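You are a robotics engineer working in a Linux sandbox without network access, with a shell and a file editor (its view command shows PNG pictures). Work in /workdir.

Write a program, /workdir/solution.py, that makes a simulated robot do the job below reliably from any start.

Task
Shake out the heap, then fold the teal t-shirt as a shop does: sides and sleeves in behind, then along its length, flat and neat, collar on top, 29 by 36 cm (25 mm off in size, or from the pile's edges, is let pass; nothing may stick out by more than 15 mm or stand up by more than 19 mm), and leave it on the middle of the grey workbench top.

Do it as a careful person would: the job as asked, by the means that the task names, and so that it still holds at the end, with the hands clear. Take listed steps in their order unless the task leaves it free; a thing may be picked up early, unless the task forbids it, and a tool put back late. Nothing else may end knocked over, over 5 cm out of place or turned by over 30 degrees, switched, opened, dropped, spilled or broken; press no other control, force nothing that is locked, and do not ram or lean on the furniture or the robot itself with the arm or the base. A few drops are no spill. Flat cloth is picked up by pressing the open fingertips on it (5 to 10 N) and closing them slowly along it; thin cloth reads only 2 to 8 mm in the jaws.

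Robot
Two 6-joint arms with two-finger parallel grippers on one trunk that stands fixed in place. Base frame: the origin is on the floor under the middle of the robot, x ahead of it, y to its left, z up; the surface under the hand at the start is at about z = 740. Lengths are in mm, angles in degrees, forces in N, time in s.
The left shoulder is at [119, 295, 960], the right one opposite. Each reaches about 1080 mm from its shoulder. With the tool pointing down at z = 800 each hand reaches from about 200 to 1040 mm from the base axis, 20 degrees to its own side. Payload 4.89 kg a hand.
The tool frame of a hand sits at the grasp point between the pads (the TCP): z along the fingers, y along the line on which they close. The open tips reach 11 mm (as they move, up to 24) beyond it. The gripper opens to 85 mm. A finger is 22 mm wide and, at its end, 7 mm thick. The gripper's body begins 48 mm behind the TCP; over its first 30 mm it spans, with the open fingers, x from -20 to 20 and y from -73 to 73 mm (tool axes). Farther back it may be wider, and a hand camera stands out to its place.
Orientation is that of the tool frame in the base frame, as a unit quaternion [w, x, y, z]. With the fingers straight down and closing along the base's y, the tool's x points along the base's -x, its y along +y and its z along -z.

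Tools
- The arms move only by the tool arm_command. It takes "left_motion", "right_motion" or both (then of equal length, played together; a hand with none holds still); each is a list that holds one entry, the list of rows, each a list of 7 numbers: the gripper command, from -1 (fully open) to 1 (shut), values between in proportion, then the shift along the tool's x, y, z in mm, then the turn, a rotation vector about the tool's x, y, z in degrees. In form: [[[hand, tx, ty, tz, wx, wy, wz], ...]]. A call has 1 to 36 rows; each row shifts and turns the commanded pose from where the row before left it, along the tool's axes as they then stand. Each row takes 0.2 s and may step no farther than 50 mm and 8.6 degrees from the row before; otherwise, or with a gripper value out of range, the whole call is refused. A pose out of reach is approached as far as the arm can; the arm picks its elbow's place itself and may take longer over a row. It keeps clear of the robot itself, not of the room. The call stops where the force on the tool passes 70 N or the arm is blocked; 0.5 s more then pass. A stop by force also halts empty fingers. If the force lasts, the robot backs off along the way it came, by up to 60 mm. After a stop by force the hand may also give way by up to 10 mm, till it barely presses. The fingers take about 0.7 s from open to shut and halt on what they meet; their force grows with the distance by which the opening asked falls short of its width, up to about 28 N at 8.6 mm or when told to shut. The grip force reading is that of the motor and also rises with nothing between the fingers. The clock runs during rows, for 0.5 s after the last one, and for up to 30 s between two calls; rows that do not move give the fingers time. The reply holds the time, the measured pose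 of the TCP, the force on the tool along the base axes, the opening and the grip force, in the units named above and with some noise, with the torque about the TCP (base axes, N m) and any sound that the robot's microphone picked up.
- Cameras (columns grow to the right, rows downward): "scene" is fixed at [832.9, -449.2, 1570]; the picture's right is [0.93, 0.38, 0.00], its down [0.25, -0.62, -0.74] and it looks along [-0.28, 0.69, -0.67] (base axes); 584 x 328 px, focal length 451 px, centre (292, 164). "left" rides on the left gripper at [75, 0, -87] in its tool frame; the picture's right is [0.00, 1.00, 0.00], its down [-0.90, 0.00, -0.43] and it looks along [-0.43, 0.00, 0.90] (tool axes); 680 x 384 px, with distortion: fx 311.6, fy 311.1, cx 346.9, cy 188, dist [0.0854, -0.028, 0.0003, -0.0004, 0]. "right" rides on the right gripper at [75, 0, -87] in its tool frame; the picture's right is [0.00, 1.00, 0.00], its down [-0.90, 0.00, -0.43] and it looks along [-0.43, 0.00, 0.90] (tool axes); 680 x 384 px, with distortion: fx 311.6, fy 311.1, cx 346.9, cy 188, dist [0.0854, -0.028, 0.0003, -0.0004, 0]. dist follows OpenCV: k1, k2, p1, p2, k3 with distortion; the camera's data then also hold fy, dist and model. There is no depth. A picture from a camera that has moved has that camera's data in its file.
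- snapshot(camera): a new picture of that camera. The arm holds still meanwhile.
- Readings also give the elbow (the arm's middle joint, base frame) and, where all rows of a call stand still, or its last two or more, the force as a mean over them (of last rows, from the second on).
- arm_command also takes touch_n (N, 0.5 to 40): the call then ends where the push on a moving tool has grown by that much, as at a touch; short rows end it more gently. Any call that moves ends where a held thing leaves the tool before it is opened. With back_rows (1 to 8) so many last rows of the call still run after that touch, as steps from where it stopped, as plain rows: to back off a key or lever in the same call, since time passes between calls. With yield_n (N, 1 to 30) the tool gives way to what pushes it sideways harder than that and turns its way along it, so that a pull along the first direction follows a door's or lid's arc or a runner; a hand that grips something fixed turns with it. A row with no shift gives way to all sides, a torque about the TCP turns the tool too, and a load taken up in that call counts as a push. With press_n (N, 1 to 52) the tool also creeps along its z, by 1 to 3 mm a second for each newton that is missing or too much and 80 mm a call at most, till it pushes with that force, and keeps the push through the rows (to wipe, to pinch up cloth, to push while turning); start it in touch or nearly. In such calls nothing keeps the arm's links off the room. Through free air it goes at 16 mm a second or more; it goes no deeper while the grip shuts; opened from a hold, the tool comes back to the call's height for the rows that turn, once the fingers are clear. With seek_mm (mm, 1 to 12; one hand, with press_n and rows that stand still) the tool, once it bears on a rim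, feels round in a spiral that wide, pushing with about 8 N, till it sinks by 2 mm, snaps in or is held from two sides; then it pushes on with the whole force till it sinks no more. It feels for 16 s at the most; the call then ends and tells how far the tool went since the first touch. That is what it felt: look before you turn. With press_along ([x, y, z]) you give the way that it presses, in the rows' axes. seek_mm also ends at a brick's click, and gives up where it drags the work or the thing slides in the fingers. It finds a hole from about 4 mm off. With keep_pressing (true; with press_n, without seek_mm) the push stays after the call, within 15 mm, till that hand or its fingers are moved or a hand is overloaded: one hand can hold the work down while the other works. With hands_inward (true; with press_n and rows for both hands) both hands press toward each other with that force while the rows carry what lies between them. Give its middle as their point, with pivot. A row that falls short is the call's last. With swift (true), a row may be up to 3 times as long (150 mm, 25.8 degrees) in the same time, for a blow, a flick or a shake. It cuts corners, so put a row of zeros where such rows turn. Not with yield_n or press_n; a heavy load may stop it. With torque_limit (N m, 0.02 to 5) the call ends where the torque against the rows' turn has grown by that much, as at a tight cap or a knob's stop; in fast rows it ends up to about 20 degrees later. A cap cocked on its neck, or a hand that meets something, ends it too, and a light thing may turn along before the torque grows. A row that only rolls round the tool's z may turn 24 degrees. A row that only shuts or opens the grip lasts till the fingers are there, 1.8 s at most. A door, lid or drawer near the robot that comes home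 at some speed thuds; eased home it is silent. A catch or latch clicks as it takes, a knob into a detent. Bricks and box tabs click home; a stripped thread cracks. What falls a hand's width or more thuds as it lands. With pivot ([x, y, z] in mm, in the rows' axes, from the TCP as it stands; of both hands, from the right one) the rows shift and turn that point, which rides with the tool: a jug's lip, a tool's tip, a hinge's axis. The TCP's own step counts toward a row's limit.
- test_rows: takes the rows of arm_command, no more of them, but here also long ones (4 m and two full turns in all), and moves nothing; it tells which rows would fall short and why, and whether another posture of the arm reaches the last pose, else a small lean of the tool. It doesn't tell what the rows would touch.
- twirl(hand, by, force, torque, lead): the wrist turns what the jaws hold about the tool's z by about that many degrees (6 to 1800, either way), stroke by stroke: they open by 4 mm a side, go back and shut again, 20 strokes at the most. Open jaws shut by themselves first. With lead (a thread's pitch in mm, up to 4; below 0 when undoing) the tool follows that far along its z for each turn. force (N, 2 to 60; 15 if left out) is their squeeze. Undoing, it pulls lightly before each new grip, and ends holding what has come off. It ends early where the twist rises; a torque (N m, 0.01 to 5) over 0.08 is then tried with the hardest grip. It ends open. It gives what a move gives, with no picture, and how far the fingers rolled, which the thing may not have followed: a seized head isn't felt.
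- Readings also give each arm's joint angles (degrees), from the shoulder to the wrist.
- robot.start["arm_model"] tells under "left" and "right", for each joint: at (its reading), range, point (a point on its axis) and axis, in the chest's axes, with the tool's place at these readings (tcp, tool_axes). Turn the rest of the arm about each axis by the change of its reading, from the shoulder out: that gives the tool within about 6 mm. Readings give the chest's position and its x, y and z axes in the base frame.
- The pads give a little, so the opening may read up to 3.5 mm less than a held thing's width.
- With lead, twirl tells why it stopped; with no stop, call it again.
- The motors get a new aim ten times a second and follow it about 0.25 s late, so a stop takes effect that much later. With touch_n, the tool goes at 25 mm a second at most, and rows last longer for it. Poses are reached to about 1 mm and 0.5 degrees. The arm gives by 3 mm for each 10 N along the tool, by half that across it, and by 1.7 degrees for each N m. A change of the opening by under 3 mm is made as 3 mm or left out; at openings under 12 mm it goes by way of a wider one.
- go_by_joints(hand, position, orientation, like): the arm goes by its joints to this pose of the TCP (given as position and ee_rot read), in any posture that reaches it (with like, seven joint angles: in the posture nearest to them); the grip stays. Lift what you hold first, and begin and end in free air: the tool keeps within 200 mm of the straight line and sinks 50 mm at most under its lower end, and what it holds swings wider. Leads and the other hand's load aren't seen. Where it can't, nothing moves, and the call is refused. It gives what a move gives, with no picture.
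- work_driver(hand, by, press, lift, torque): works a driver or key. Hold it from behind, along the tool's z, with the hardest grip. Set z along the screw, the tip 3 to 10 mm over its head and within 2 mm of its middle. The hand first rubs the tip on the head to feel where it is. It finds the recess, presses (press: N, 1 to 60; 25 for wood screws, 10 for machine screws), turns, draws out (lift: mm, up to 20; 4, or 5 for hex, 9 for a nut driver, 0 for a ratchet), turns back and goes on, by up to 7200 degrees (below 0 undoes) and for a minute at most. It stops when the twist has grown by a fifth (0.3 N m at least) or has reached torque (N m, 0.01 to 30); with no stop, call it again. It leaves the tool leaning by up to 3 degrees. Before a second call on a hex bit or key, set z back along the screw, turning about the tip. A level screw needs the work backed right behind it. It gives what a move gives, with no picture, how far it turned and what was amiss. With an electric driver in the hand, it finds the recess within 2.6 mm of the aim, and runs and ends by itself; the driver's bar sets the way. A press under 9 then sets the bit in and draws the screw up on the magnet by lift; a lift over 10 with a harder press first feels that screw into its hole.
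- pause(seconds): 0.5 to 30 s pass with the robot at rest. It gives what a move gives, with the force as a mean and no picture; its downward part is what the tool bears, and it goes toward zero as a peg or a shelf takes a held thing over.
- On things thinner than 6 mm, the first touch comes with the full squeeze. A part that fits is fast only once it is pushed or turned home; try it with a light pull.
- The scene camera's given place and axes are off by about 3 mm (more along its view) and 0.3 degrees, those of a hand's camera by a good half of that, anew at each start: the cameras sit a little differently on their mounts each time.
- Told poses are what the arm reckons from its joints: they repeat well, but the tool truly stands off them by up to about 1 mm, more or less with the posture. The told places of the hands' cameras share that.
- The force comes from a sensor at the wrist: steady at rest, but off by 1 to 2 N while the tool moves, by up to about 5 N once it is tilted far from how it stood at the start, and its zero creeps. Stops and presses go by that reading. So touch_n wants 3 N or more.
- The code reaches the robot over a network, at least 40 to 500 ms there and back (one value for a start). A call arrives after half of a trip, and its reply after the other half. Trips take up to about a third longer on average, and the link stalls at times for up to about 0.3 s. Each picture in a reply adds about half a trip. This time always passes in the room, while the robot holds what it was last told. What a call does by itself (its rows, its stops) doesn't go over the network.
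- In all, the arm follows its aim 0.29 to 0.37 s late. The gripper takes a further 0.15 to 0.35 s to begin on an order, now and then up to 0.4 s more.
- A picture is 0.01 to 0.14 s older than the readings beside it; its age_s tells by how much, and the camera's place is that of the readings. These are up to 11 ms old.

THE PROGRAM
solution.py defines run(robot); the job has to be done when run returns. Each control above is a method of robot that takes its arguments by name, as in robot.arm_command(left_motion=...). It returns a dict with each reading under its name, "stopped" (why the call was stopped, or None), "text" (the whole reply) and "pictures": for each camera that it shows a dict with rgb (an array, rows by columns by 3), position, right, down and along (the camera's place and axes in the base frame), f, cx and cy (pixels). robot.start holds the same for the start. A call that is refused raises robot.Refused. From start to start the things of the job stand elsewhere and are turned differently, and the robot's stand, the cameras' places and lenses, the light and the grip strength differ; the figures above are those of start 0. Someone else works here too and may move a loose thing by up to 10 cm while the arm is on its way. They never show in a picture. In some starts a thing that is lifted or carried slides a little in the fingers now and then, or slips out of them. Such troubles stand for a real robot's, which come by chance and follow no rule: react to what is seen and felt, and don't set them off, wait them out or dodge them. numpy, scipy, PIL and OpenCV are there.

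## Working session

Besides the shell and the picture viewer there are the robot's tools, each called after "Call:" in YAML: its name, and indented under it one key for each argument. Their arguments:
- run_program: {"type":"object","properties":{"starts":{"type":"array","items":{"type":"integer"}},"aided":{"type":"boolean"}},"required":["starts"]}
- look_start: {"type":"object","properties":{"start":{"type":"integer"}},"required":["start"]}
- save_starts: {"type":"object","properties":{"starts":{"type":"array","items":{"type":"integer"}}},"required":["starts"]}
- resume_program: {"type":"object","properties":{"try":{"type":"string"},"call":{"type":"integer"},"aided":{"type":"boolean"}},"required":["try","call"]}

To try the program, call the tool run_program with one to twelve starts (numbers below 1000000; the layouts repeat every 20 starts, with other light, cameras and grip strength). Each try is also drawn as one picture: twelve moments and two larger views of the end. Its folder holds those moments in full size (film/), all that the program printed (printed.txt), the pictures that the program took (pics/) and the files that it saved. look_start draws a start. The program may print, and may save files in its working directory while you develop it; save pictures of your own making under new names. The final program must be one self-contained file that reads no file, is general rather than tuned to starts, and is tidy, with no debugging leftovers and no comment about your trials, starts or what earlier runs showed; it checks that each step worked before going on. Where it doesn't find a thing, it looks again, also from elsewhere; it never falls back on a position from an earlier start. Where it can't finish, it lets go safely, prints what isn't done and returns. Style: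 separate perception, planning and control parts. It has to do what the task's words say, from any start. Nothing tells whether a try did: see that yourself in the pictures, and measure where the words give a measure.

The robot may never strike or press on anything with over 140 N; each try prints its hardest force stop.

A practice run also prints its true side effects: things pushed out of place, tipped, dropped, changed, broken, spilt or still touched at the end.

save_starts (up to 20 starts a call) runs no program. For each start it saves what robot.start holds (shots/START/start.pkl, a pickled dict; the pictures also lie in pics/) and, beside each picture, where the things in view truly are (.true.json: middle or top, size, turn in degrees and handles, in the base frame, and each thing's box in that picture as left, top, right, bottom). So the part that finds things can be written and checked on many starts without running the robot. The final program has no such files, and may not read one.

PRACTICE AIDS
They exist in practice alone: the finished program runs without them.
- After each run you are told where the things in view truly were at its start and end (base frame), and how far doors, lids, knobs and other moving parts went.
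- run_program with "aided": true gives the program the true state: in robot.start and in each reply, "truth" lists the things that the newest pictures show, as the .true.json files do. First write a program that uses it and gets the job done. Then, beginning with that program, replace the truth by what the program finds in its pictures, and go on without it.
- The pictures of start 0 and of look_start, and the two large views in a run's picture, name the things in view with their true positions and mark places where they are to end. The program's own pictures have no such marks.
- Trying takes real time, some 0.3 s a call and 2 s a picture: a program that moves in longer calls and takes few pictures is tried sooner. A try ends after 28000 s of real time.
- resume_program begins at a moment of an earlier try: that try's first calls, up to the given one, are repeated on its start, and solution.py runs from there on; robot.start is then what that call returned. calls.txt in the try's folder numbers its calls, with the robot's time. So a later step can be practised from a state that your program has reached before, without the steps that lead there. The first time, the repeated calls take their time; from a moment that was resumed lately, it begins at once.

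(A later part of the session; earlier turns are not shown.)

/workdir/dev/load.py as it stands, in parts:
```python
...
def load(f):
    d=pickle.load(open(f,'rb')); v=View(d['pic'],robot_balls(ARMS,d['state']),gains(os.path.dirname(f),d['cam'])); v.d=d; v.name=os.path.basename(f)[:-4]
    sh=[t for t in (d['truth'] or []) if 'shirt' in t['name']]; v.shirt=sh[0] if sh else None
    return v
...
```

```bash
cd /workdir/dev; cat parts/d_tips.py parts/k_poses.py parts/m_control.py e2.py
```

```text
# =============================================================================
# Perception: the ends of the cloth
# =============================================================================

def tip_towards(mask, direction, inset=24.0):
    """A place to pinch just inside the cloth's farthest point that way, and the bearing into the cloth there."""
    points = GRID[morph(mask, cv2.MORPH_OPEN, 5)]
    reach = points @ direction
    tip = points[reach > reach.max() - 3]
    tip = tip[np.argmin(np.linalg.norm(tip - tip.mean(0), axis=1))]
    inwards = unit(points[np.linalg.norm(points - tip, axis=1) < 60].mean(0) - tip)
    return tip + inwards * inset, bearing(inwards)


def lowest_height(view, line):
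    """The height of the lowest cloth that hangs on the vertical line through this point; None if none shows."""
    mask = largest_blob(morph((view.tealness() > 0.55) & view.free, cv2.MORPH_OPEN, 5))
    rows, columns = np.nonzero(mask[::2, ::2])
    if len(rows) < 40:
        return None
    rays = view.rays(np.column_stack([columns, rows]) * 2.0)
    across = line - view.eye[:2]
    return float(np.min(view.eye[2] + rays[:, 2] * (across @ across) / np.maximum(rays[:, :2] @ across, 1e-6)))


# =============================================================================
# Planning: poses that the arms can reach
# =============================================================================

def air_pose(arm, point, yaw, least_lean=0.0):
    """A pose at this point, leaning outwards no more than the reach asks."""
    outwards = unit(np.asarray(point[:2]) - arm.base[:2])
    for lean in [*np.arange(least_lean, 111, 5), *np.arange(least_lean - 5, -41, -5)]:
        pose = vec(*point, *(outwards * lean), yaw)
        if arm.reaches(pose, 20):
            return pose
    return None


def nearest_air_pose(arm, point, yaw, least_lean=0.0):
    """As air_pose, with the point drawn towards the shoulder until it is in reach."""
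    point = np.array(point, float)
    for _ in range(60):
        pose = air_pose(arm, point, yaw, least_lean)
        if pose is not None:
            return pose
        point += 12 * unit(arm.base + vec(450, -arm.side * 100, 200) - point)
    raise ValueError("no pose within reach")


def camera_pose(arm, eye, target, yaw):
    """A pose from which the hand's camera looks at the target, from the eye or as near as the arm gets."""
    eye = np.array(eye, float)
    for _ in range(60):
        along = unit(target - eye)
        for twist in (0, -15, 15, -30, 30):
            top = vec(*-heading(yaw + twist), 0)
            top = unit(top - along * (top @ along))
            axes = np.column_stack([top, np.cross(along, top), along]) @ turn([0, CAMERA_PITCH, 0])
            lean, spin = lean_and_yaw(axes)
            pose = vec(*(eye - axes @ CAMERA_AT), *lean, yaw + wrap(spin - yaw))
            if arm.reaches(pose):
                return pose
        eye += 15 * unit(arm.base + vec(400, -arm.side * 150, 300) - eye)
    raise ValueError("no view within reach")


def tip_pose(point, lean, yaw, opening):
    """The pose that puts the lowest part of the fingertips at this point."""
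    pose = vec(*point, *lean, yaw)
    axes = tool_axes(pose)
    pose[:3] -= axes[:, 2] * tip_depth(opening)
    pose[2] += 11 * abs(axes[2, 0])
    return pose


def pinch_pose(arm, point, closing, opening, near_yaw):
    """A pose with both fingertips on the point, closing as nearly along this bearing as the reach allows."""
    options = []
    for skew in (0, -15, 15, -30, 30, -45, 45, -60, 60, -75, 75, 90):
        for yaw in wrap(closing - 90 + skew, 180) + vec(-180, 0, 180, 360):
            for lean in sorted(range(-45, 36, 5), key=abs):
                pose = tip_pose(point, heading(yaw) * lean, yaw, opening)
                if arm.reaches(pose) and arm.reaches(pose + vec(0, 0, 90, 0, 0, 0)):
                    options.append((abs(skew) + abs(lean) + abs(yaw - near_yaw) / 10, pose))
                    break
    return min(options, key=lambda option: option[0])[1] if options else None


# =============================================================================
# Control: moving the hands and taking pictures
# =============================================================================

OPEN, SHUT = 85.0, 0.0
CAMERA_AT = vec(75, 0, -87)
CAMERA_PITCH = 25.5


class Rig:
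    """The robot as the job uses it: poses in the base frame in, readings out."""

    def __init__(self, robot):
        self.robot = robot
        self.readings = robot.start
        chest = np.array(robot.start["chest position"], float)
        self.arms = {hand: Arm(hand, robot.start["arm_model"][hand], chest) for hand in HANDS}
        self.jaws = {hand: min(OPEN, self.width(hand)) for hand in HANDS}
        self.gains = {}

    def width(self, hand):
        return self.readings[hand + "_width"]

    def force(self, hand):
        return np.array(self.readings[hand + "_wrist_force"], float)

    def pose(self, hand):
        w, x, y, z = self.readings[hand + "_ee_rot"]
        lean, yaw = lean_and_yaw(Rotation.from_quat([x, y, z, w]).as_matrix())
        pose = vec(*self.readings[hand + "_position"], *lean, yaw)
        roll = self.arms[hand].side * self.readings[hand + "_joint angles"][6]
        pose[5] += 360 * round((roll - self.arms[hand].links(pose)[2]) / 360)
        return pose

    def view(self, camera):
        picture = self.robot.snapshot(camera=camera)["pictures"][camera]
        return View(picture, robot_balls(self.arms, self.readings), self.gains.get(camera, 1.0))

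    def move(self, *legs, **options):
        """Play legs in turn. A leg maps hands to a pose, or to a pose and a jaw opening;
        "speed" (mm a row) or "rows" set its pace, "ease" spreads the jaws' move over it."""
        hands = [hand for hand in HANDS if any(hand in leg for leg in legs)]
        now = {hand: np.append(self.pose(hand), self.jaws[hand]) for hand in hands}
        tracks = {hand: [] for hand in hands}
        swift = any(leg.get("speed", 45) > 48 for leg in legs)
        for leg in legs:
            goal = {hand: np.append(leg.get(hand, []), now[hand][len(leg.get(hand, [])):]) for hand in hands}
            count = leg.get("rows", 1)
            for hand in hands:
                change = goal[hand] - now[hand]
                count = max(count, int(np.ceil(norm(change[:3]) / leg.get("speed", 45))),
                            int(np.ceil(np.hypot(norm(change[3:5]), change[5]) / (20 if swift else 6.6))))
            for hand in hands:
                for step in range(1, count + 1):
                    state = now[hand] + (goal[hand] - now[hand]) * step / count
                    state[6] = state[6] if leg.get("ease") else goal[hand][6]
                    tracks[hand].append(state)
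            now = goal
        return self.play(tracks, **({"swift": True} if swift else {}), **options)

    def play(self, tracks, **options):
        """Run equally long tracks of states (pose and jaw opening); tells why they stopped early, if so."""
        length = len(next(iter(tracks.values())))
        for first in range(0, length, 36):
            motions = {}
            for hand, track in tracks.items():
                last, rows = self.pose(hand), []
                for state in track[first:first + 36]:
                    axes = tool_axes(last)
                    spin = Rotation.from_matrix(axes.T @ tool_axes(state)).as_rotvec(degrees=True)
                    rows.append([float(np.clip(1 - 2 * state[6] / OPEN, -1, 1)),
                                 *(axes.T @ (state[:3] - last[:3])).tolist(), *spin.tolist()])
                    last = state
                motions[hand + "_motion"] = [rows]
                self.jaws[hand] = float(last[6])
            self.readings = self.robot.arm_command(**motions, **options)
            if self.readings["stopped"]:
                return self.readings["stopped"]
        return None
from devlog import log
def raised(pose,h): return pose+vec(0,0,h,0,0,0)
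class Job:
    def __init__(s,robot):
        s.robot=robot; s.rig=Rig(robot); s.arms=s.rig.arms
    def survey(s):
        rig=s.rig; balls=robot_balls(rig.arms,rig.readings)
        guess=(rig.pose('left')[:2]+rig.pose('right')[:2])/2+vec(150,0)
        views=[]
        for cam,p in s.robot.start['pictures'].items():
            rig.gains[cam]=View(p,balls).grey_gains(guess,740); views.append(View(p,balls,rig.gains[cam]))
        c=GRID[PlanView(views,780).cloth()].mean(0)
        rig.move({**{h:camera_pose(rig.arms[h],vec(c[0]-110,c[1]+dy,1400),vec(c[0]+20,c[1]+dy,740),180) for h,dy in(('left',250),('right',-230))},'speed':130})
        views=[rig.view(cam) for cam in('left','right','scene')]
        plan=PlanView(views,740); s.bench=b=find_bench(plan,c); b.things=find_things(views,b)
        log('bench',np.round([b.near,b.far,b.right,b.left]),b.free_from())
        return PlanView(views,750)
    def look(s,hands=HANDS):
        rig,b=s.rig,s.bench; y=(b.free_from()+b.left)/2
        rig.move({**{h:raised(rig.pose(h),120) for h in hands},'speed':120},{**{h:camera_pose(rig.arms[h],vec(b.near+230,y+dy,1400),vec(b.near+340,y+dy,740),180) for h,dy in(('left',180),('right',-230)) if h in hands},'speed':140})
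        return PlanView([rig.view(cam) for cam in(*hands,'scene')],b.top+5)
    def pinch(s,spots,opening=45,other={}):
        rig,b=s.rig,s.bench
        poses={h:pinch_pose(s.arms[h],vec(*p,b.top),cl,opening,rig.pose(h)[5]) for h,(p,cl) in spots.items()}
        log('pinch',{h:p.round().tolist() for h,p in poses.items()})
        rig.move({**{h:[*raised(p,90),opening] for h,p in poses.items()},**other,'speed':140},{**{h:raised(p,14) for h,p in poses.items()},'speed':60})
        for _ in range(3):
            rig.move({**{h:raised(rig.pose(h),-1) for h in poses},'rows':3},press_n=7)
            if all(rig.force(h)[2]>4 for h in poses): break
        rise=tip_depth(0)-tip_depth(opening)
        rig.move({**{h:[*raised(rig.pose(h),rise),0] for h in poses},'rows':4,'ease':True},{**{h:raised(rig.pose(h),rise+0.5) for h in poses},'rows':2},press_n=7)
    def release(s,hands):
        rig=s.rig
        rig.move({**{h:[*raised(rig.pose(h),2),60] for h in hands},'rows':3})
        for h in hands: rig.jaws[h]=OPEN
    def hang(s):
        rig,b=s.rig,s.bench; L,R=s.arms['left'],s.arms['right']
        T=vec(max(b.near+170,500),b.free_from()+190)
        here=rig.pose('left'); yaw=float(np.clip(here[5],-90,90))
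        top=nearest_air_pose(L,vec(*T,1640),yaw,40); mid=nearest_air_pose(L,vec(*((T+here[:2])/2),1150),(yaw+here[5])/2,10)
        eye=camera_pose(R,vec(T[0]-80,T[1]-450,1180),vec(*T,1000),90)
        low=raised(top,-220)
        rig.move({'left':raised(here,50),'speed':60},{'left':mid,'speed':120},{'left':top,'right':eye,'speed':130},*[{'left':p,'speed':140} for p in(low,top,low,top)],{'left':top,'rows':3})
        z=lowest_height(rig.view('right'),top[:2])
        hand=rig.pose('left')[:3]
        length=hand[2]-(z if z is not None else 1300); log('hang length',length,'z',z)
        if z is not None and z<b.top+20: length=930
        start=nearest_air_pose(L,vec(*T,min(b.top+length,hand[2])),yaw,20)
        end=nearest_air_pose(L,vec(T[0],T[1]+min(520,length),max(b.top+100,b.top+length-420)),yaw,10)
        eye=camera_pose(R,vec(T[0]-60,T[1]-120,b.top+400),vec(T[0],T[1]+20,b.top),90)
        rig.move({'left':start,'speed':100},{'left':end,'right':eye,'speed':80})
        plan=PlanView([rig.view('right')],b.top+6); rig.view('scene')
        tip,inw=tip_towards(plan.cloth()&b.area(),vec(0,-1)); log('tip',tip,inw)
        return length,tip,inw
    def pair(s,x,z,ys,yaws,least=0):
        while True:
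            poses={h:air_pose(s.arms[h],vec(x,ys[h],z),yaws[h],least) for h in HANDS}
            if all(p is not None for p in poses.values()): return poses
            d=unit(vec(500-x,1150-z))*10; x+=d[0]; z+=d[1]
    def run(s):
        rig=s.rig; plan=s.survey(); b=s.bench
        m=plan.cloth(); pts=GRID[m]; c=pts.mean(0)
        tip,inw=tip_towards(m,unit(pts[np.argmax(np.linalg.norm(pts-c,axis=1))]-c))
        away={'right':nearest_air_pose(s.arms['right'],vec(450,b.free_from()-250,1150),120)}
        for i in range(3):
            s.pinch({'left':(tip,inw+90)},other=away)
            length,tip,inw=s.hang()
            if length>860 or i==2: break
            p=rig.pose('left'); rig.move({'left':nearest_air_pose(s.arms['left'],vec(p[0],min(p[1]+60,b.left-80),b.top+60),p[5]),'speed':100}); s.release(['left'])
            rig.move({'left':raised(rig.pose('left'),150),**away,'speed':120})
        s.pinch({'right':(tip,inw+90)})
        yaws={h:float(np.clip(rig.pose(h)[5],-70,90)) for h in HANDS}
        sep=min(length,950)-120; yl=b.left-40
        ys={'left':yl,'right':yl-sep}
        rig.move({'right':raised(rig.pose('right'),80),'speed':80},{**s.pair(b.near+150,1420,ys,yaws,30),'speed':110})
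        p=rig.pose('right'); p[1]-=250; rig.move({'right':p,'speed':10},touch_n=5)
        ys={h:rig.pose(h)[1] for h in HANDS}; ys['right']+=10; log('taut',ys['left']-ys['right'])
        hi,lo=s.pair(b.near+200,1450,ys,yaws,30),s.pair(b.near+200,1270,ys,yaws,30)
        rig.move(*[{**p,'speed':140} for p in(hi,lo,hi,lo,hi)],{**s.pair(b.near+480,1400,ys,yaws,30),'speed':130},{**s.pair(b.near+480,1250,ys,yaws,20),'speed':130},{**s.pair(b.near+200,950,ys,yaws),'speed':120},{**s.pair(max(b.near+60,380),b.top+70,ys,yaws),'speed':90})
        s.release(['left']); plan=s.look(['left'])
        tip,inw=tip_towards(plan.cloth()&b.area(),vec(1,0)); log('third',tip,inw)
        s.pinch({'left':(tip,inw+90)})
        yaws={h:float(np.clip(rig.pose(h)[5],-70,90)) for h in HANDS}
        ym=min(300,(b.free_from()+b.left)/2)
        ys={'left':ym+215,'right':ym-215}
        rig.move({'left':raised(rig.pose('left'),100),'right':raised(rig.pose('right'),100),'speed':100},{**s.pair(500,1480,ys,yaws,60),'speed':110})
        for k in range(3):
            if rig.move({**{h:rig.pose(h)+vec(0,80*s.arms[h].side,0,0,0,0) for h in HANDS},'speed':5},touch_n=5): break
        ys={h:rig.pose(h)[1] for h in HANDS}; ys['left']-=6; log('taut',ys['left']-ys['right'])
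        shift=(b.free_from()+b.left)/2-(ys['left']+ys['right'])/2; ys={h:y+shift for h,y in ys.items()}
        hi,lo=s.pair(480,1560,ys,yaws,30),s.pair(480,1400,ys,yaws,30)
        rig.move(*[{**p,'speed':140} for p in(hi,lo,hi,lo,hi)],{**hi,'rows':2})
        rig.view('scene')
        rig.move({**s.pair(b.near+480,1480,ys,yaws,30),'speed':145},{**s.pair(b.near+480,1300,ys,yaws,20),'speed':145},{**s.pair(b.near+250,950,ys,yaws),'speed':145},{**s.pair(max(b.near+40,380),b.top+40,ys,yaws),'speed':80})
        s.release(HANDS); s.look()
def run(robot):
    Job(Logged(robot)).run()
```

```bash
cd /workdir/dev; cat load.py show.py; ls ../runs/006_start1 ../runs/006_start2; cat ../runs/006_start1/calls.txt | tail -20; tail -12 ../runs/006_start1/log.txt | cut -c1-400
```

```text
import sys,pickle,glob,time,os; sys.path.insert(0,'/workdir/dev')
from sol import *; from mont import mont
_s=pickle.load(open('/workdir/shots/0/start.pkl','rb'))
ARMS={h:Arm(h,_s['arm_model'][h],np.array(_s['chest position'])) for h in HANDS}
GAINS={}
def gains(run,cam):
    k=(run.split('start')[-1],cam)
    if k not in GAINS:
        f=sorted(glob.glob(run+'/s[0-9]*%s.pkl'%cam))[0]; d=pickle.load(open(f,'rb'))
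        GAINS[k]=d['gains'] if d.get('gains') is not None else View(d['pic'],robot_balls(ARMS,d['state'])).grey_gains(vec(700,250),740)
    return GAINS[k]
def load(f):
    d=pickle.load(open(f,'rb')); v=View(d['pic'],robot_balls(ARMS,d['state']),gains(os.path.dirname(f),d['cam'])); v.d=d; v.name=os.path.basename(f)[:-4]
    sh=[t for t in (d['truth'] or []) if 'shirt' in t['name']]; v.shirt=sh[0] if sh else None
    return v
def groups(run):
    """snapshots with consecutive call numbers"""
    out=[];last=-9
    for f in sorted(glob.glob(run+'/s[0-9]*.pkl')):
        k=int(os.path.basename(f)[1:4])
        if k!=last+1: out.append([])
        out[-1].append(f); last=k
    return out
def picture(pl): return np.ascontiguousarray(np.clip(pl.merge([v.rgb[...,::-1] for v in pl.views]),0,255).astype(np.uint8))
def poly(im,pts,col,closed=True): cv2.polylines(im,[np.round(to_cell(np.array(pts))*8).astype(np.int32)],closed,col,1,cv2.LINE_AA,3)
def dot(im,p,col,r=3,txt=None):
    c=tuple(np.round(to_cell(np.array(p,float))).astype(int).tolist()); cv2.circle(im,c,r,col,-1)
    if txt: cv2.putText(im,txt,(c[0]+4,c[1]-4),0,0.45,col,1)
def truth_marks(im,sh):
    if sh:
        for p,t in zip(sh['own_corners']+[sh['neck']],['A','B','S','T','N']): dot(im,p[:2],(0,0,255),2,t)
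"""show.py out cols scale run:group ... ; run:* for all groups"""
from load import *
def plan_image(fs,z=745):
    vs=[load(f) for f in fs]; pl=PlanView(vs,z); im=picture(pl); m=pl.cloth()
    im[morph(m,cv2.MORPH_DILATE,2.5)^m]=(0,255,255); truth_marks(im,[v.shirt for v in vs if v.shirt][-1] if any(v.shirt for v in vs) else None)
    return im[70:520,70:560]
if __name__=='__main__':
    ims=[];lab=[]
    for a in sys.argv[4:]:
        r,g=a.split(':')
        for run in sorted(glob.glob('/workdir/runs/'+r)):
            G=groups(run)
            for k in (range(len(G)) if g=='*' else map(int,g.split(','))):
                if k>=len(G): continue
                ims.append(plan_image(G[k])); lab.append(run.split('/')[-1].replace('start','')+' '+os.path.basename(G[k][0])[:4])
    mont(ims,int(sys.argv[2]),sys.argv[1],float(sys.argv[3]),lab)
../runs/006_start1:
calls.txt
film
film.png
log.txt
pics
printed.txt
s002_left.pkl
s003_right.pkl
s004_scene.pkl
s010_right.pkl
s012_right.pkl
s013_scene.pkl
s022_right.pkl
s024_right.pkl
s025_scene.pkl
s034_right.pkl
s036_right.pkl
s037_scene.pkl
s047_left.pkl
s048_scene.pkl
s057_scene.pkl
s061_left.pkl
s062_right.pkl
s063_scene.pkl
solution.py

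../runs/006_start2:
calls.txt
film
film.png
log.txt
pics
printed.txt
s002_left.pkl
s003_right.pkl
s004_scene.pkl
s010_right.pkl
s012_right.pkl
s013_scene.pkl
s022_right.pkl
s024_right.pkl
s025_scene.pkl
s035_right.pkl
s037_right.pkl
s038_scene.pkl
s048_left.pkl
s049_scene.pkl
s057_scene.pkl
s061_left.pkl
s062_right.pkl
s063_scene.pkl
solution.py
44 110.7 s arm_command
45 112.6 s arm_command
46 114.6 s arm_command
47 114.7 s snapshot
48 114.8 s snapshot
49 117.0 s arm_command
50 118.3 s arm_command
51 119.7 s arm_command
52 127.6 s arm_command
53 130.1 s arm_command
54 134.0 s arm_command
55 137.2 s arm_command
56 140.4 s arm_command
57 140.5 s snapshot
58 143.4 s arm_command
59 146.1 s arm_command
60 148.5 s arm_command
61 148.6 s snapshot
62 148.7 s snapshot
63 148.8 s snapshot
  #53 [ 961 +20] t=130.1 (+2.5, 7 rows) {'swift': True} L [498, 517, 1476] F[0.2, -0.7, 0.0] w4.0 g12 R [498, 84, 1480] F[-2.5, 2.5, -0.2] w3.6 g13 
  #54 [ 982 +21] t=134.0 (+3.9, 16 rows) {'touch_n': 5} L [497, 596, 1475] F[0.0, -1.6, -0.1] w4.0 g12 R [498, 4, 1481] F[-1.8, 2.8, -0.3] w3.6 g13 
  #55 [ 998 +16] t=137.2 (+3.2, 16 rows) {'touch_n': 5} L [498, 646, 1476] F[0.1, -4.7, 0.1] w4.0 g12 R [498, -45, 1480] F[-1.9, 6.0, -0.6] w3.6 g14 stopped in row 13 (right hand): the force on the tool changed by as much as was asked; the commanded pose now lies on the row's line, as far along as the tool got
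taut 685.1
  #56 [1019 +21] t=140.4 (+3.2, 12 rows) {'swift': True} L [480, 782, 1559] F[-0.2, -4.8, -0.1] w4.0 g12 R [481, 98, 1560] F[-2.2, 6.1, -0.5] w3.6 g13 
  #57 snap scene oc [[500, 251, 1058], [485, 705, 1035], [493, 768, 1533], [490, 106, 1543]] neck [518, 475, 1449] open 0.11 top 1566
  #58 [1042 +21] t=143.4 (+3.0, 10 rows) {'swift': True} L [378, 781, 781] F[0.1, -3.7, 0.9] w3.6 g12 R [378, 94, 780] F[-0.3, 4.0, -0.2] w3.6 g12 
  #59 [1052 +11] t=146.1 (+2.7, 3 rows)  L [379, 782, 783] F[0.0, -0.1, 0.2] w60.0 g0 R [380, 96, 783] F[-0.1, -0.1, 0.0] w60.4 g0 
  #60 [1054 +1] t=148.5 (+2.4, 8 rows) {'swift': True} L [452, 620, 1285] F[0.0, -0.6, 0.8] w85.2 g0 R [449, 210, 1286] F[-3.6, 0.9, 0.6] w85.2 g0 
  #61 snap left oc [[801, 266, 742], [753, 706, 742], [372, 837, 766], [355, 155, 757]] neck [472, 495, 748] open 0.70 top 773
  #62 snap right oc [[801, 266, 742], [753, 706, 742], [372, 837, 766], [355, 155, 757]] neck [472, 495, 748] open 0.70 top 773
  #63 snap scene oc [[801, 266, 742], [753, 706, 742], [372, 837, 766], [355, 155, 757]] neck [472, 495, 748] open 0.70 top 773
```

```bash
cd /workdir/dev; python show.py /tmp/a.png 2 1.4 '006_start1:-1' '006_start2:-1' '006_start4:-1' '006_start5:-1'; python - <<'E'
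import pickle,glob
f=sorted(glob.glob('/workdir/runs/006_start1/s*.pkl'))[-1]
d=pickle.load(open(f,'rb'))
for t in d['truth']: print(t)
E
```

```text
{'name': 'middle of the grey workbench top', 'top': [605.0, 260.0, 740.0], 'size': [700.0, 700.0], 'yaw': -90.0}
{'name': 'teal t-shirt', 'centre': [508.0, 488.0, 746.0], 'corners': [[801.0, 264.0, 745.0], [789.0, 710.0, 753.0], [371.0, 861.0, 754.0], [340.0, 134.0, 756.0]], 'top_z': 773.0, 'own_corners': [[801.0, 266.0, 742.0], [753.0, 706.0, 742.0], [372.0, 837.0, 766.0], [355.0, 155.0, 757.0]], 'lies_open': 0.7, 'neck': [472.0, 495.0, 748.0]}
```

View /tmp/a.png

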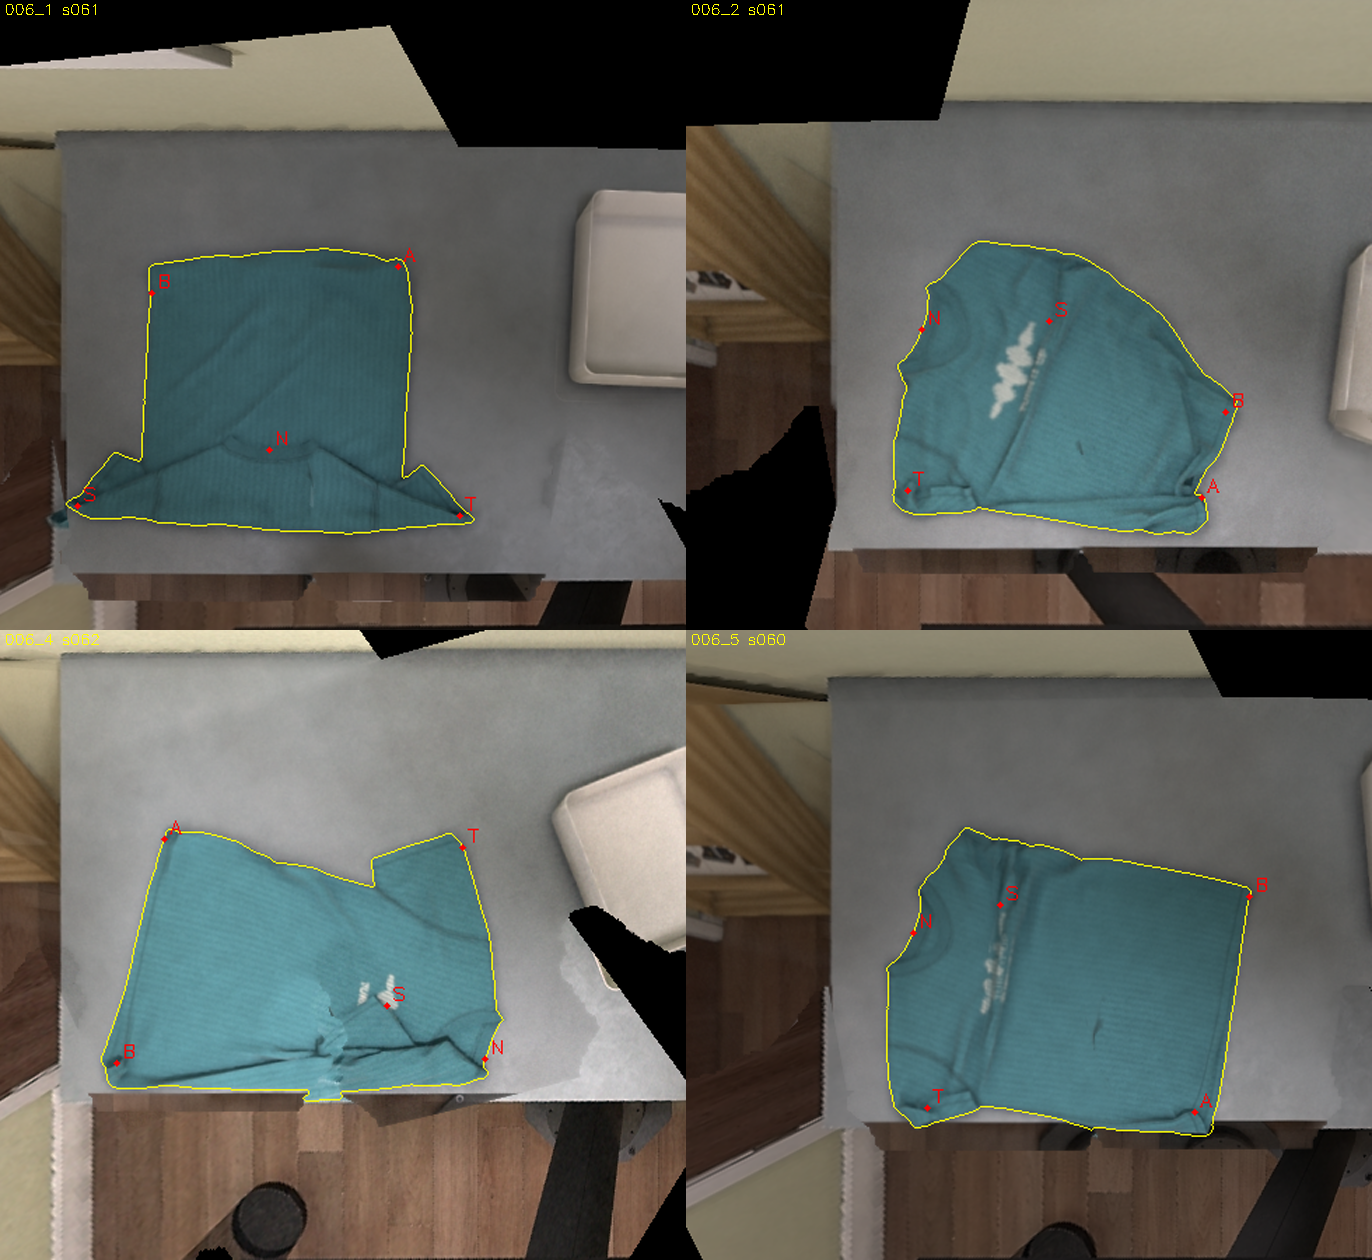

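```bash
cd /workdir/dev; python - <<'E'
import json,glob,numpy as np
for k in range(20):
    T={}
    for f in glob.glob(f'/workdir/shots/{k}/**/*.true.json',recursive=True):
        d=json.load(open(f)); d=d if isinstance(d,list) else d.get('things',d)
        for t in d: T[t['name']]=t
    z=[t for n,t in T.items() if 'middle' in n]; b=[t for n,t in T.items() if 'basket' in n]
    z=z[0]['top'] if z else None
    s=''
    if b:
        b=b[0]; c=np.array(b.get('centre',b.get('middle',b.get('top'))))[:2]; a=np.radians(b['yaw']); R=np.array([[np.cos(a),-np.sin(a)],[np.sin(a),np.cos(a)]])
        P=c+np.array([[1,1],[1,-1],[-1,-1],[-1,1]])*np.array(b['size'][:2])/2@R.T
        s='basket c %s ymax %.0f (at x %.0f) xmin %.0f'%(c,P[:,1].max(),P[np.argmax(P[:,1]),0],P[:,0].min())
    print(k,'zone',z,'near',z and z[0]-360,s, [n for n in T if not any(w in n for w in('middle','basket','shirt'))])
E
cat fake.py t6.py
```

```text
0 zone None near None basket c [ 801. -118.] ymax 15 (at x 936) xmin 638 []
1 zone None near None basket c [ 735. -160.] ymax -39 (at x 589) xmin 581 []
2 zone None near None basket c [ 647. -302.] ymax -169 (at x 512) xmin 484 []
3 zone None near None basket c [ 716. -173.] ymax -3 (at x 632) xmin 530 []
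4 zone None near None basket c [ 851. -168.] ymax -6 (at x 949) xmin 669 []
5 zone None near None  []
6 zone None near None basket c [ 839. -122.] ymax 43 (at x 932) xmin 656 []
7 zone None near None basket c [ 781. -268.] ymax -117 (at x 896) xmin 606 []
8 zone None near None  []
9 zone None near None basket c [ 863. -173.] ymax -35 (at x 993) xmin 697 []
10 zone None near None  []
11 zone None near None basket c [ 864. -186.] ymax -37 (at x 747) xmin 690 []
12 zone None near None basket c [ 758. -111.] ymax 15 (at x 616) xmin 600 []
13 zone None near None basket c [ 757. -261.] ymax -145 (at x 607) xmin 607 []
14 zone None near None basket c [722. -97.] ymax 63 (at x 621) xmin 541 []
15 zone None near None basket c [ 918. -127.] ymax -3 (at x 1062) xmin 762 []
16 zone None near None basket c [ 707. -123.] ymax 36 (at x 603) xmin 527 []
17 zone None near None basket c [ 898. -130.] ymax -14 (at x 1048) xmin 748 []
18 zone None near None basket c [ 636. -240.] ymax -104 (at x 768) xmin 471 []
19 zone None near None basket c [ 707. -155.] ymax -19 (at x 839) xmin 542 []
"""A kinematic stand-in for the robot: catches crashes and bad rows before a real run."""
import pickle,numpy as np,sys,os,glob
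from scipy.spatial.transform import Rotation as Rot
sys.path.insert(0,'/workdir/dev')
import sol
class Fake:
    class Refused(Exception): pass
    def __init__(s,k,pics):
        s.start=pickle.load(open('/workdir/shots/%d/start.pkl'%k,'rb')); s.r={k:v for k,v in s.start.items() if k!='pictures'}
        s.arms={h:sol.Arm(h,s.start['arm_model'][h],np.array(s.start['chest position'])) for h in sol.HANDS}
        s.pics=pics; s.yaw={h:0 for h in sol.HANDS}
    def arm_command(s,**kw):
        r=dict(s.r); n=0
        for h in sol.HANDS:
            if h+'_motion' not in kw: continue
            rows=kw[h+'_motion'][0]; n=len(rows); assert 1<=n<=36
            p=np.array(r[h+'_position']); q=r[h+'_ee_rot']; R=Rot.from_quat([*q[1:],q[0]]); f=3 if kw.get('swift') else 1
            for i,row in enumerate(rows):
                assert np.linalg.norm(row[1:4])<=50*f and np.linalg.norm(row[4:])<=8.6*f and abs(row[0])<=1,(h,i,row)
                p=p+R.apply(row[1:4]); R=R*Rot.from_rotvec(row[4:],degrees=True)
                l,y=sol.lean_and_yaw(R.as_matrix()); s.yaw[h]+=sol.wrap(y-s.yaw[h]); pose=sol.vec(*p,*l,s.yaw[h])
                if not s.arms[h].reaches(pose,-3): print('UNREACHABLE',h,i,pose.round().tolist(),np.round(np.linalg.norm(s.arms[h].links(pose)[0]-s.arms[h].base)),np.round(s.arms[h].links(pose)[2:],2))
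            q=R.as_quat(); r[h+'_position']=p.tolist(); r[h+'_ee_rot']=[q[3],*q[:3]]; r[h+'_width']=max(4,(1-row[0])*42.5); r[h+'_grasp_force']=30 if row[0]>0.95 else 0
            j=list(r[h+'_joint angles']); j[6]=s.arms[h].side*s.arms[h].links(pose)[2]; r[h+'_joint angles']=j
            r[h+'_wrist_force']=[0,0,7 if 'press_n' in kw else 0]
        r['time']+=n*0.2+0.8; r['stopped']=None; r['text']=''; s.r=r; return r
    def pause(s,seconds): return s.r
    def snapshot(s,camera): return {'pictures':{camera:s.pics(camera)}}
import os,sys,glob,pickle; sys.path.insert(0,'/workdir/dev'); sys.path.insert(0,'/workdir')
from fake import Fake
import solution
os.makedirs('/tmp/fk',exist_ok=True); os.chdir('/tmp/fk')
for k in (0,4,14):
    open('log.txt','w')
    solution.run(Fake(k,lambda cam: pickle.load(open(glob.glob('/workdir/runs/005_start%d/s*%s.pkl'%(k,cam))[0],'rb'))['pic']))
    print(k,open('log.txt').read().split('\n')[-5][:100])
```

```bash
cd /workdir; cut -c1-260 runs/006_start4/log.txt | grep -v snap | head -75
```

```text
  #1 [   2 +2] t=3.1 (+3.1, 10 rows) {'swift': True} L [660, 525, 1285] F[-1.0, -0.2, -2.2] w85.1 g0 R [661, 45, 1285] F[-1.5, 0.7, 0.2] w85.1 g0 
bench [ 448. 1243. -346.  873.] 17.5
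pinch {'left': [718.0, 359.0, 762.0, -0.0, 0.0, 130.0]}
  #5 [  16 +9] t=7.8 (+4.7, 6 rows) {'swift': True} L [719, 359, 776] F[-1.1, -0.3, 1.1] w45.1 g0 R [450, -233, 1150] F[-0.1, 0.0, 0.4] w85.1 g0 
  #6 [  33 +18] t=9.5 (+1.7, 3 rows) {'press_n': 7} L [719, 360, 771] F[0.4, 0.3, 1.8] w45.1 g0 
  #7 [  51 +18] t=11.1 (+1.6, 3 rows) {'press_n': 7} L [719, 360, 768] F[-0.3, 0.1, 2.5] w45.1 g0 
  #8 [  69 +18] t=12.8 (+1.7, 3 rows) {'press_n': 7} L [720, 360, 766] F[0.3, -0.7, 6.3] w45.5 g2 
  #9 [ 115 +46] t=16.6 (+3.8, 6 rows) {'press_n': 7} L [719, 360, 768] F[-1.4, 0.7, 5.8] w4.4 g43 
  #10 [ 164 +50] t=21.9 (+5.3, 19 rows) {'swift': True} L [618, 204, 1637] F[-2.4, -0.6, -4.1] w4.4 g44 R [545, -129, 1164] F[-1.1, -2.1, 0.6] w85.1 g0 
hang length 648.5025356800245 z 988.2974643199755
  #12 [ 198 +29] t=26.1 (+4.2, 12 rows) {'swift': True} L [620, 727, 967] F[0.0, -0.5, -0.5] w4.1 g44 R [572, 153, 1047] F[-0.1, 0.4, 0.3] w85.1 g0 
tip [657.78560421 176.33779371] 83.3348373218912
  #15 [ 218 +11] t=28.7 (+2.6, 2 rows) {'swift': True} L [621, 787, 801] F[-0.7, -0.6, 0.8] w4.1 g44 
  #16 [ 232 +15] t=31.1 (+2.4, 3 rows)  L [621, 787, 803] F[0.1, -0.4, 0.4] w60.7 g0 
  #17 [ 243 +11] t=33.9 (+2.8, 4 rows) {'swift': True} L [621, 787, 953] F[-0.8, -0.1, 0.3] w85.1 g0 R [452, -233, 1151] F[-0.2, 0.4, -0.2] w85.1 g0 
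pinch {'left': [658.0, 176.0, 762.0, 0.0, 0.0, 83.0]}
  #18 [ 253 +10] t=37.3 (+3.4, 7 rows) {'swift': True} L [657, 176, 777] F[-0.1, -0.4, 0.2] w45.1 g0 R [449, -232, 1149] F[0.2, 0.5, 0.1] w85.1 g0 
  #19 [ 261 +8] t=39.0 (+1.7, 3 rows) {'press_n': 7} L [657, 176, 769] F[-0.4, 0.0, 1.0] w45.1 g0 
  #20 [ 272 +11] t=40.6 (+1.6, 3 rows) {'press_n': 7} L [657, 176, 764] F[-1.3, 0.4, 4.9] w45.5 g0 
  #21 [ 305 +32] t=44.7 (+4.1, 6 rows) {'press_n': 7} L [657, 176, 766] F[0.5, 1.0, 5.5] w3.7 g44 
  #22 [ 349 +45] t=50.0 (+5.3, 19 rows) {'swift': True} L [618, 206, 1638] F[-2.4, 0.0, -3.8] w3.7 g44 R [544, -129, 1165] F[-0.9, -2.3, 0.6] w85.1 g0 
hang length 739.2112683256898 z 898.4887316743102
  #24 [ 387 +33] t=54.7 (+4.7, 11 rows) {'swift': True} L [620, 727, 1059] F[-0.5, -0.7, -0.7] w3.7 g43 R [573, 151, 1046] F[-0.5, 0.5, 0.2] w85.1 g0 
tip [622.83611021 251.49764634] 89.19756975601031
  #27 [ 413 +17] t=57.7 (+3.0, 3 rows) {'swift': True} L [621, 788, 800] F[-0.5, -0.1, 1.4] w3.7 g44 
  #28 [ 430 +17] t=60.2 (+2.5, 3 rows)  L [621, 787, 802] F[0.1, -0.7, 0.7] w60.3 g0 
  #29 [ 436 +6] t=63.0 (+2.8, 4 rows) {'swift': True} L [620, 789, 952] F[-0.1, 0.4, 0.5] w85.1 g0 R [452, -232, 1150] F[-0.2, 0.1, -0.1] w85.1 g0 
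pinch {'left': [623.0, 251.0, 762.0, 0.0, 0.0, 89.0]}
  #30 [ 446 +10] t=66.2 (+3.2, 6 rows) {'swift': True} L [623, 250, 777] F[0.1, -0.6, 0.1] w45.1 g0 R [449, -233, 1150] F[0.2, 0.3, 0.0] w85.1 g0 
  #31 [ 456 +10] t=67.9 (+1.7, 3 rows) {'press_n': 7} L [623, 250, 768] F[0.3, 0.6, 1.1] w45.1 g0 
  #32 [ 468 +12] t=69.5 (+1.6, 3 rows) {'press_n': 7} L [624, 250, 766] F[-0.1, -0.1, 4.6] w45.5 g0 
  #33 [ 501 +33] t=73.2 (+3.7, 6 rows) {'press_n': 7} L [624, 250, 768] F[-1.6, -0.3, 6.2] w5.2 g43 
  #34 [ 556 +55] t=79.3 (+6.1, 19 rows) {'swift': True} L [617, 210, 1637] F[-2.5, -0.5, -4.0] w4.8 g44 R [544, -129, 1164] F[-1.3, -1.9, 0.6] w85.1 g0 
hang length 719.5768296303572 z 917.6231703696428
  #36 [ 596 +36] t=83.3 (+4.0, 11 rows) {'swift': True} L [619, 726, 1040] F[-0.2, -0.5, -0.4] w4.1 g44 R [573, 152, 1044] F[-0.4, 0.4, 0.3] w85.1 g0 
tip [650.98455869 233.24188153] 75.56055691902864
pinch {'right': [651.0, 233.0, 762.0, 0.0, 0.0, 76.0]}
  #39 [ 629 +21] t=86.5 (+3.2, 4 rows) {'swift': True} R [650, 234, 777] F[0.0, 0.3, 0.3] w45.1 g0 
  #40 [ 646 +17] t=88.1 (+1.6, 3 rows) {'press_n': 7} R [650, 234, 768] F[-0.2, 0.2, 1.5] w45.1 g1 
  #41 [ 664 +19] t=89.8 (+1.7, 3 rows) {'press_n': 7} R [650, 235, 766] F[-0.3, -0.8, 6.8] w45.5 g1 
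  #42 [ 704 +40] t=93.5 (+3.7, 6 rows) {'press_n': 7} R [650, 235, 769] F[0.3, -0.1, 7.2] w4.8 g44 
  #43 [ 735 +31] t=96.0 (+2.5, 7 rows) {'swift': True} L [599, 834, 1419] F[0.6, -0.7, -0.7] w4.1 g44 R [601, 233, 1416] F[-1.9, -0.5, -0.4] w4.8 g44 
  #44 [ 793 +58] t=100.4 (+4.4, 25 rows) {'touch_n': 5} R [601, 157, 1416] F[-1.6, 2.5, -0.3] w4.8 g44 stopped in row 9 (right hand): the force on the tool changed by as much as was asked; the commanded pose now lies on the row's line, as far along as the tool
taut 663.8
  #45 [ 838 +44] t=105.5 (+5.1, 19 rows) {'swift': True} L [508, 836, 810] F[0.3, -1.9, 0.5] w3.7 g44 R [507, 171, 811] F[0.1, 1.5, -0.6] w4.1 g44 
  #46 [ 849 +11] t=107.0 (+1.5, 3 rows)  L [508, 835, 810] F[-0.2, -0.2, -0.5] w30.7 g2 stopped in row 1 (left hand): the force on the tool passed its limit at 70 N (the readings are from after the stop); the commanded pose is now the measured one stops so far
  #47 [ 864 +15] t=109.2 (+2.2, 6 rows) {'swift': True} L [665, 624, 1286] F[-0.8, -0.2, -1.4] w85.1 g0  stops so far: 1, the hardest at 70 N
third [783.83065877 666.02982549] -170.47813722710825
pinch {'left': [784.0, 666.0, 762.0, -0.0, -0.0, 190.0]}
  #50 [ 887 +16] t=112.8 (+3.6, 6 rows) {'swift': True} L [786, 664, 776] F[-0.2, -0.5, 0.3] w45.1 g0  stops so far: 1, the hardest at 70 N
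  #51 [ 896 +10] t=114.4 (+1.6, 3 rows) {'press_n': 7} L [786, 664, 767] F[0.6, -0.3, 0.9] w45.1 g0  stops so far: 1, the hardest at 70 N
  #52 [ 907 +11] t=116.1 (+1.7, 3 rows) {'press_n': 7} L [786, 664, 764] F[-1.4, -1.0, 6.0] w45.1 g1  stops so far: 1, the hardest at 70 N
  #53 [ 959 +52] t=124.4 (+8.3, 6 rows) {'press_n': 7} L [786, 664, 766] F[0.1, 0.0, 6.3] w3.3 g5  stops so far: 1, the hardest at 70 N
  #54 [ 978 +19] t=127.1 (+2.7, 8 rows) {'swift': True} L [502, 514, 1477] F[-0.6, -0.5, -2.6] w3.0 g5 R [499, 85, 1479] F[-1.9, -1.9, 0.1] w4.1 g43  stops so far: 1, the hardest at 70 N
  #55 [1006 +27] t=131.4 (+4.3, 16 rows) {'touch_n': 5} L [502, 593, 1476] F[-0.6, -2.3, -2.3] w3.0 g5 R [499, 4, 1479] F[-1.9, -0.2, -0.1] w4.1 g44  stops so far: 1, the hardest at 70 N
  #56 [1021 +16] t=133.8 (+2.4, 16 rows) {'touch_n': 5} L [501, 617, 1476] F[-1.2, -5.7, -2.0] w3.3 g6 R [499, -20, 1479] F[-1.6, 3.9, -0.4] w4.1 g43 stopped in row 8 (right hand): the force on the tool changed by as much as was asked; the commanded pose now l
taut 631.6999999999999
  #57 [1042 +20] t=137.2 (+3.4, 12 rows) {'swift': True} L [479, 760, 1560] F[0.6, -5.6, -1.3] w3.3 g6 R [481, 129, 1560] F[-1.7, 3.5, -0.6] w4.1 g44  stops so far: 1, the hardest at 70 N
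  #59 [1072 +29] t=141.4 (+4.2, 12 rows) {'swift': True} L [484, 760, 781] F[0.2, -4.8, 0.5] w3.3 g6 R [489, 129, 782] F[0.5, 4.7, 0.1] w3.3 g44  stops so far: 1, the hardest at 70 N
  #60 [1090 +18] t=144.4 (+3.0, 3 rows)  L [486, 762, 783] F[-0.4, -1.0, 0.2] w60.3 g0 R [489, 128, 783] F[0.0, 0.1, -0.4] w60.3 g0  stops so far: 1, the hardest at 70 N
  #61 [1092 +2] t=147.2 (+2.8, 8 rows) {'swift': True} L [667, 626, 1286] F[-1.1, -0.2, -1.4] w85.1 g0 R [662, 196, 1282] F[-1.8, 0.4, 0.5] w85.1 g0  stops so far: 1, the hardest at 70 N
```

```bash
cd /workdir; for k in 0 1 2 3 5; do echo == $k; grep -E "6 rows\) \{'press|left the|leav|taut" runs/006_start$k/log.txt | cut -c1-200; done; cat runs/006_start4/printed.txt | head -20; grep -h -m1 -o "middle of the grey[^}]*" -r runs/005_start*/printed.txt; python - <<'E'
import pickle,glob
for r in sorted(glob.glob('/workdir/runs/005_start*')):
    T={}
    for f in glob.glob(r+'/s*.pkl'):
        for t in pickle.load(open(f,'rb'))['truth'] or []: T[t['name']]=t
    print(r,[(n,t.get('top')) for n,t in T.items()], open(r+'/log.txt').read().split('bench')[-1][:60] if glob.glob(r+'/log.txt') else '')
E
```

```text
== 0
  #9 [ 154 +90] t=20.3 (+8.3, 6 rows) {'press_n': 7} L [518, 362, 767] F[-1.5, 0.6, 6.4] w6.7 g11 
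  #21 [ 388 +64] t=53.3 (+8.2, 6 rows) {'press_n': 7} L [511, 212, 767] F[0.0, 0.6, 5.6] w6.7 g12 
  #33 [ 610 +74] t=84.8 (+8.0, 6 rows) {'press_n': 7} L [540, 294, 767] F[1.6, 0.7, 6.7] w6.1 g11 
  #42 [ 834 +75] t=108.5 (+8.2, 6 rows) {'press_n': 7} R [450, 277, 768] F[1.2, 0.5, 6.3] w6.3 g8 
taut 652.6
  #53 [1057 +54] t=140.3 (+8.3, 6 rows) {'press_n': 7} L [575, 700, 767] F[-0.3, 0.3, 7.1] w3.1 g10 
  #56 [1137 +22] t=152.1 (+3.6, 16 rows) {'touch_n': 5} L [502, 670, 1481] F[0.8, 0.4, 0.3] w0.0 g0 R [501, -64, 1477] F[1.1, 0.3, -2.1] w4.4 g28 stopped in row 15 (left hand): the held thing left the
taut 727.6999999999999
== 1
  #8 [ 138 +97] t=16.8 (+7.6, 6 rows) {'press_n': 7} L [537, 176, 769] F[1.3, -0.7, 7.1] w6.0 g18 
  #20 [ 345 +63] t=47.5 (+8.2, 6 rows) {'press_n': 7} L [432, 244, 767] F[-0.9, -0.1, 6.3] w6.8 g18 
  #32 [ 543 +59] t=75.6 (+7.8, 6 rows) {'press_n': 7} L [603, 238, 767] F[0.2, 0.8, 6.9] w4.0 g15 
  #41 [ 723 +57] t=97.8 (+8.0, 6 rows) {'press_n': 7} R [370, 239, 767] F[-0.6, 1.2, 6.3] w4.0 g14 
taut 754.8
  #52 [ 941 +57] t=127.6 (+7.9, 6 rows) {'press_n': 7} L [709, 612, 767] F[0.9, 0.4, 6.6] w4.0 g13 
taut 685.1
== 2
  #8 [  99 +55] t=14.1 (+3.7, 6 rows) {'press_n': 7} L [706, 210, 769] F[-0.4, 0.3, 6.8] w5.1 g35 
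  #20 [ 297 +30] t=40.2 (+3.9, 6 rows) {'press_n': 7} L [450, 55, 767] F[0.8, 1.1, 6.9] w4.4 g35 
  #33 [ 493 +30] t=65.5 (+3.4, 6 rows) {'press_n': 7} L [538, 95, 768] F[0.9, 0.1, 6.9] w7.1 g23 
  #42 [ 741 +75] t=89.5 (+7.9, 6 rows) {'press_n': 7} R [549, 108, 766] F[-0.3, 1.4, 6.1] w7.1 g16 
taut 689.5
  #53 [1016 +73] t=125.1 (+12.3, 6 rows) {'press_n': 7} L [616, 338, 766] F[0.5, -0.4, 6.9] w4.1 g10 
taut 518.0
== 3
  #8 [ 140 +99] t=21.1 (+12.3, 6 rows) {'press_n': 7} L [628, 233, 764] F[-0.5, 0.2, 6.0] w1.2 g0 
  #17 [ 263 +77] t=43.1 (+7.5, 6 rows) {'press_n': 7} R [839, 129, 772] F[-0.1, -1.4, 6.3] w6.0 g14 
taut 1048.1
  #27 [ 758 +262] t=93.5 (+21.1, 6 rows) {'press_n': 7} L [561, -214, 798] F[0.2, -0.5, 6.6] w37.6 g11 
  #28 [ 808 +49] t=95.9 (+2.4, 10 rows) {'swift': True} L [510, 356, 1346] F[0.9, 1.6, -1.2] w24.4 g24 R [493, 7, 1352] F[0.1, 0.1, -1.1] w3.1 g36 stopped in row 9 (left hand): the held thing left the
taut 823.3
== 5
  #8 [ 136 +99] t=16.9 (+7.8, 6 rows) {'press_n': 7} L [806, 217, 768] F[-1.1, 0.2, 6.5] w6.7 g13 
  #20 [ 332 +68] t=43.4 (+7.9, 6 rows) {'press_n': 7} L [498, 3, 767] F[-1.2, 0.3, 6.9] w6.5 g11 
  #32 [ 521 +66] t=69.1 (+7.6, 6 rows) {'press_n': 7} L [510, 47, 769] F[-0.4, -0.9, 5.5] w6.0 g14 
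  #41 [ 718 +64] t=90.5 (+7.9, 6 rows) {'press_n': 7} R [542, 65, 766] F[0.8, 0.4, 6.8] w4.3 g9 
taut 696.2
  #52 [ 974 +52] t=122.1 (+8.0, 6 rows) {'press_n': 7} L [766, 335, 767] F[0.6, 0.3, 6.0] w4.1 g11 
taut 552.3
/workdir/runs/005_start0 [] 
/workdir/runs/005_start1 [] 
/workdir/runs/005_start12 [] 
/workdir/runs/005_start13 [] 
/workdir/runs/005_start14 [] 
/workdir/runs/005_start15 [] 
/workdir/runs/005_start2 [] 
/workdir/runs/005_start3 [] 
/workdir/runs/005_start4 [] 
/workdir/runs/005_start5 [] 
/workdir/runs/005_start7 [] 
/workdir/runs/005_start8 [] 
```

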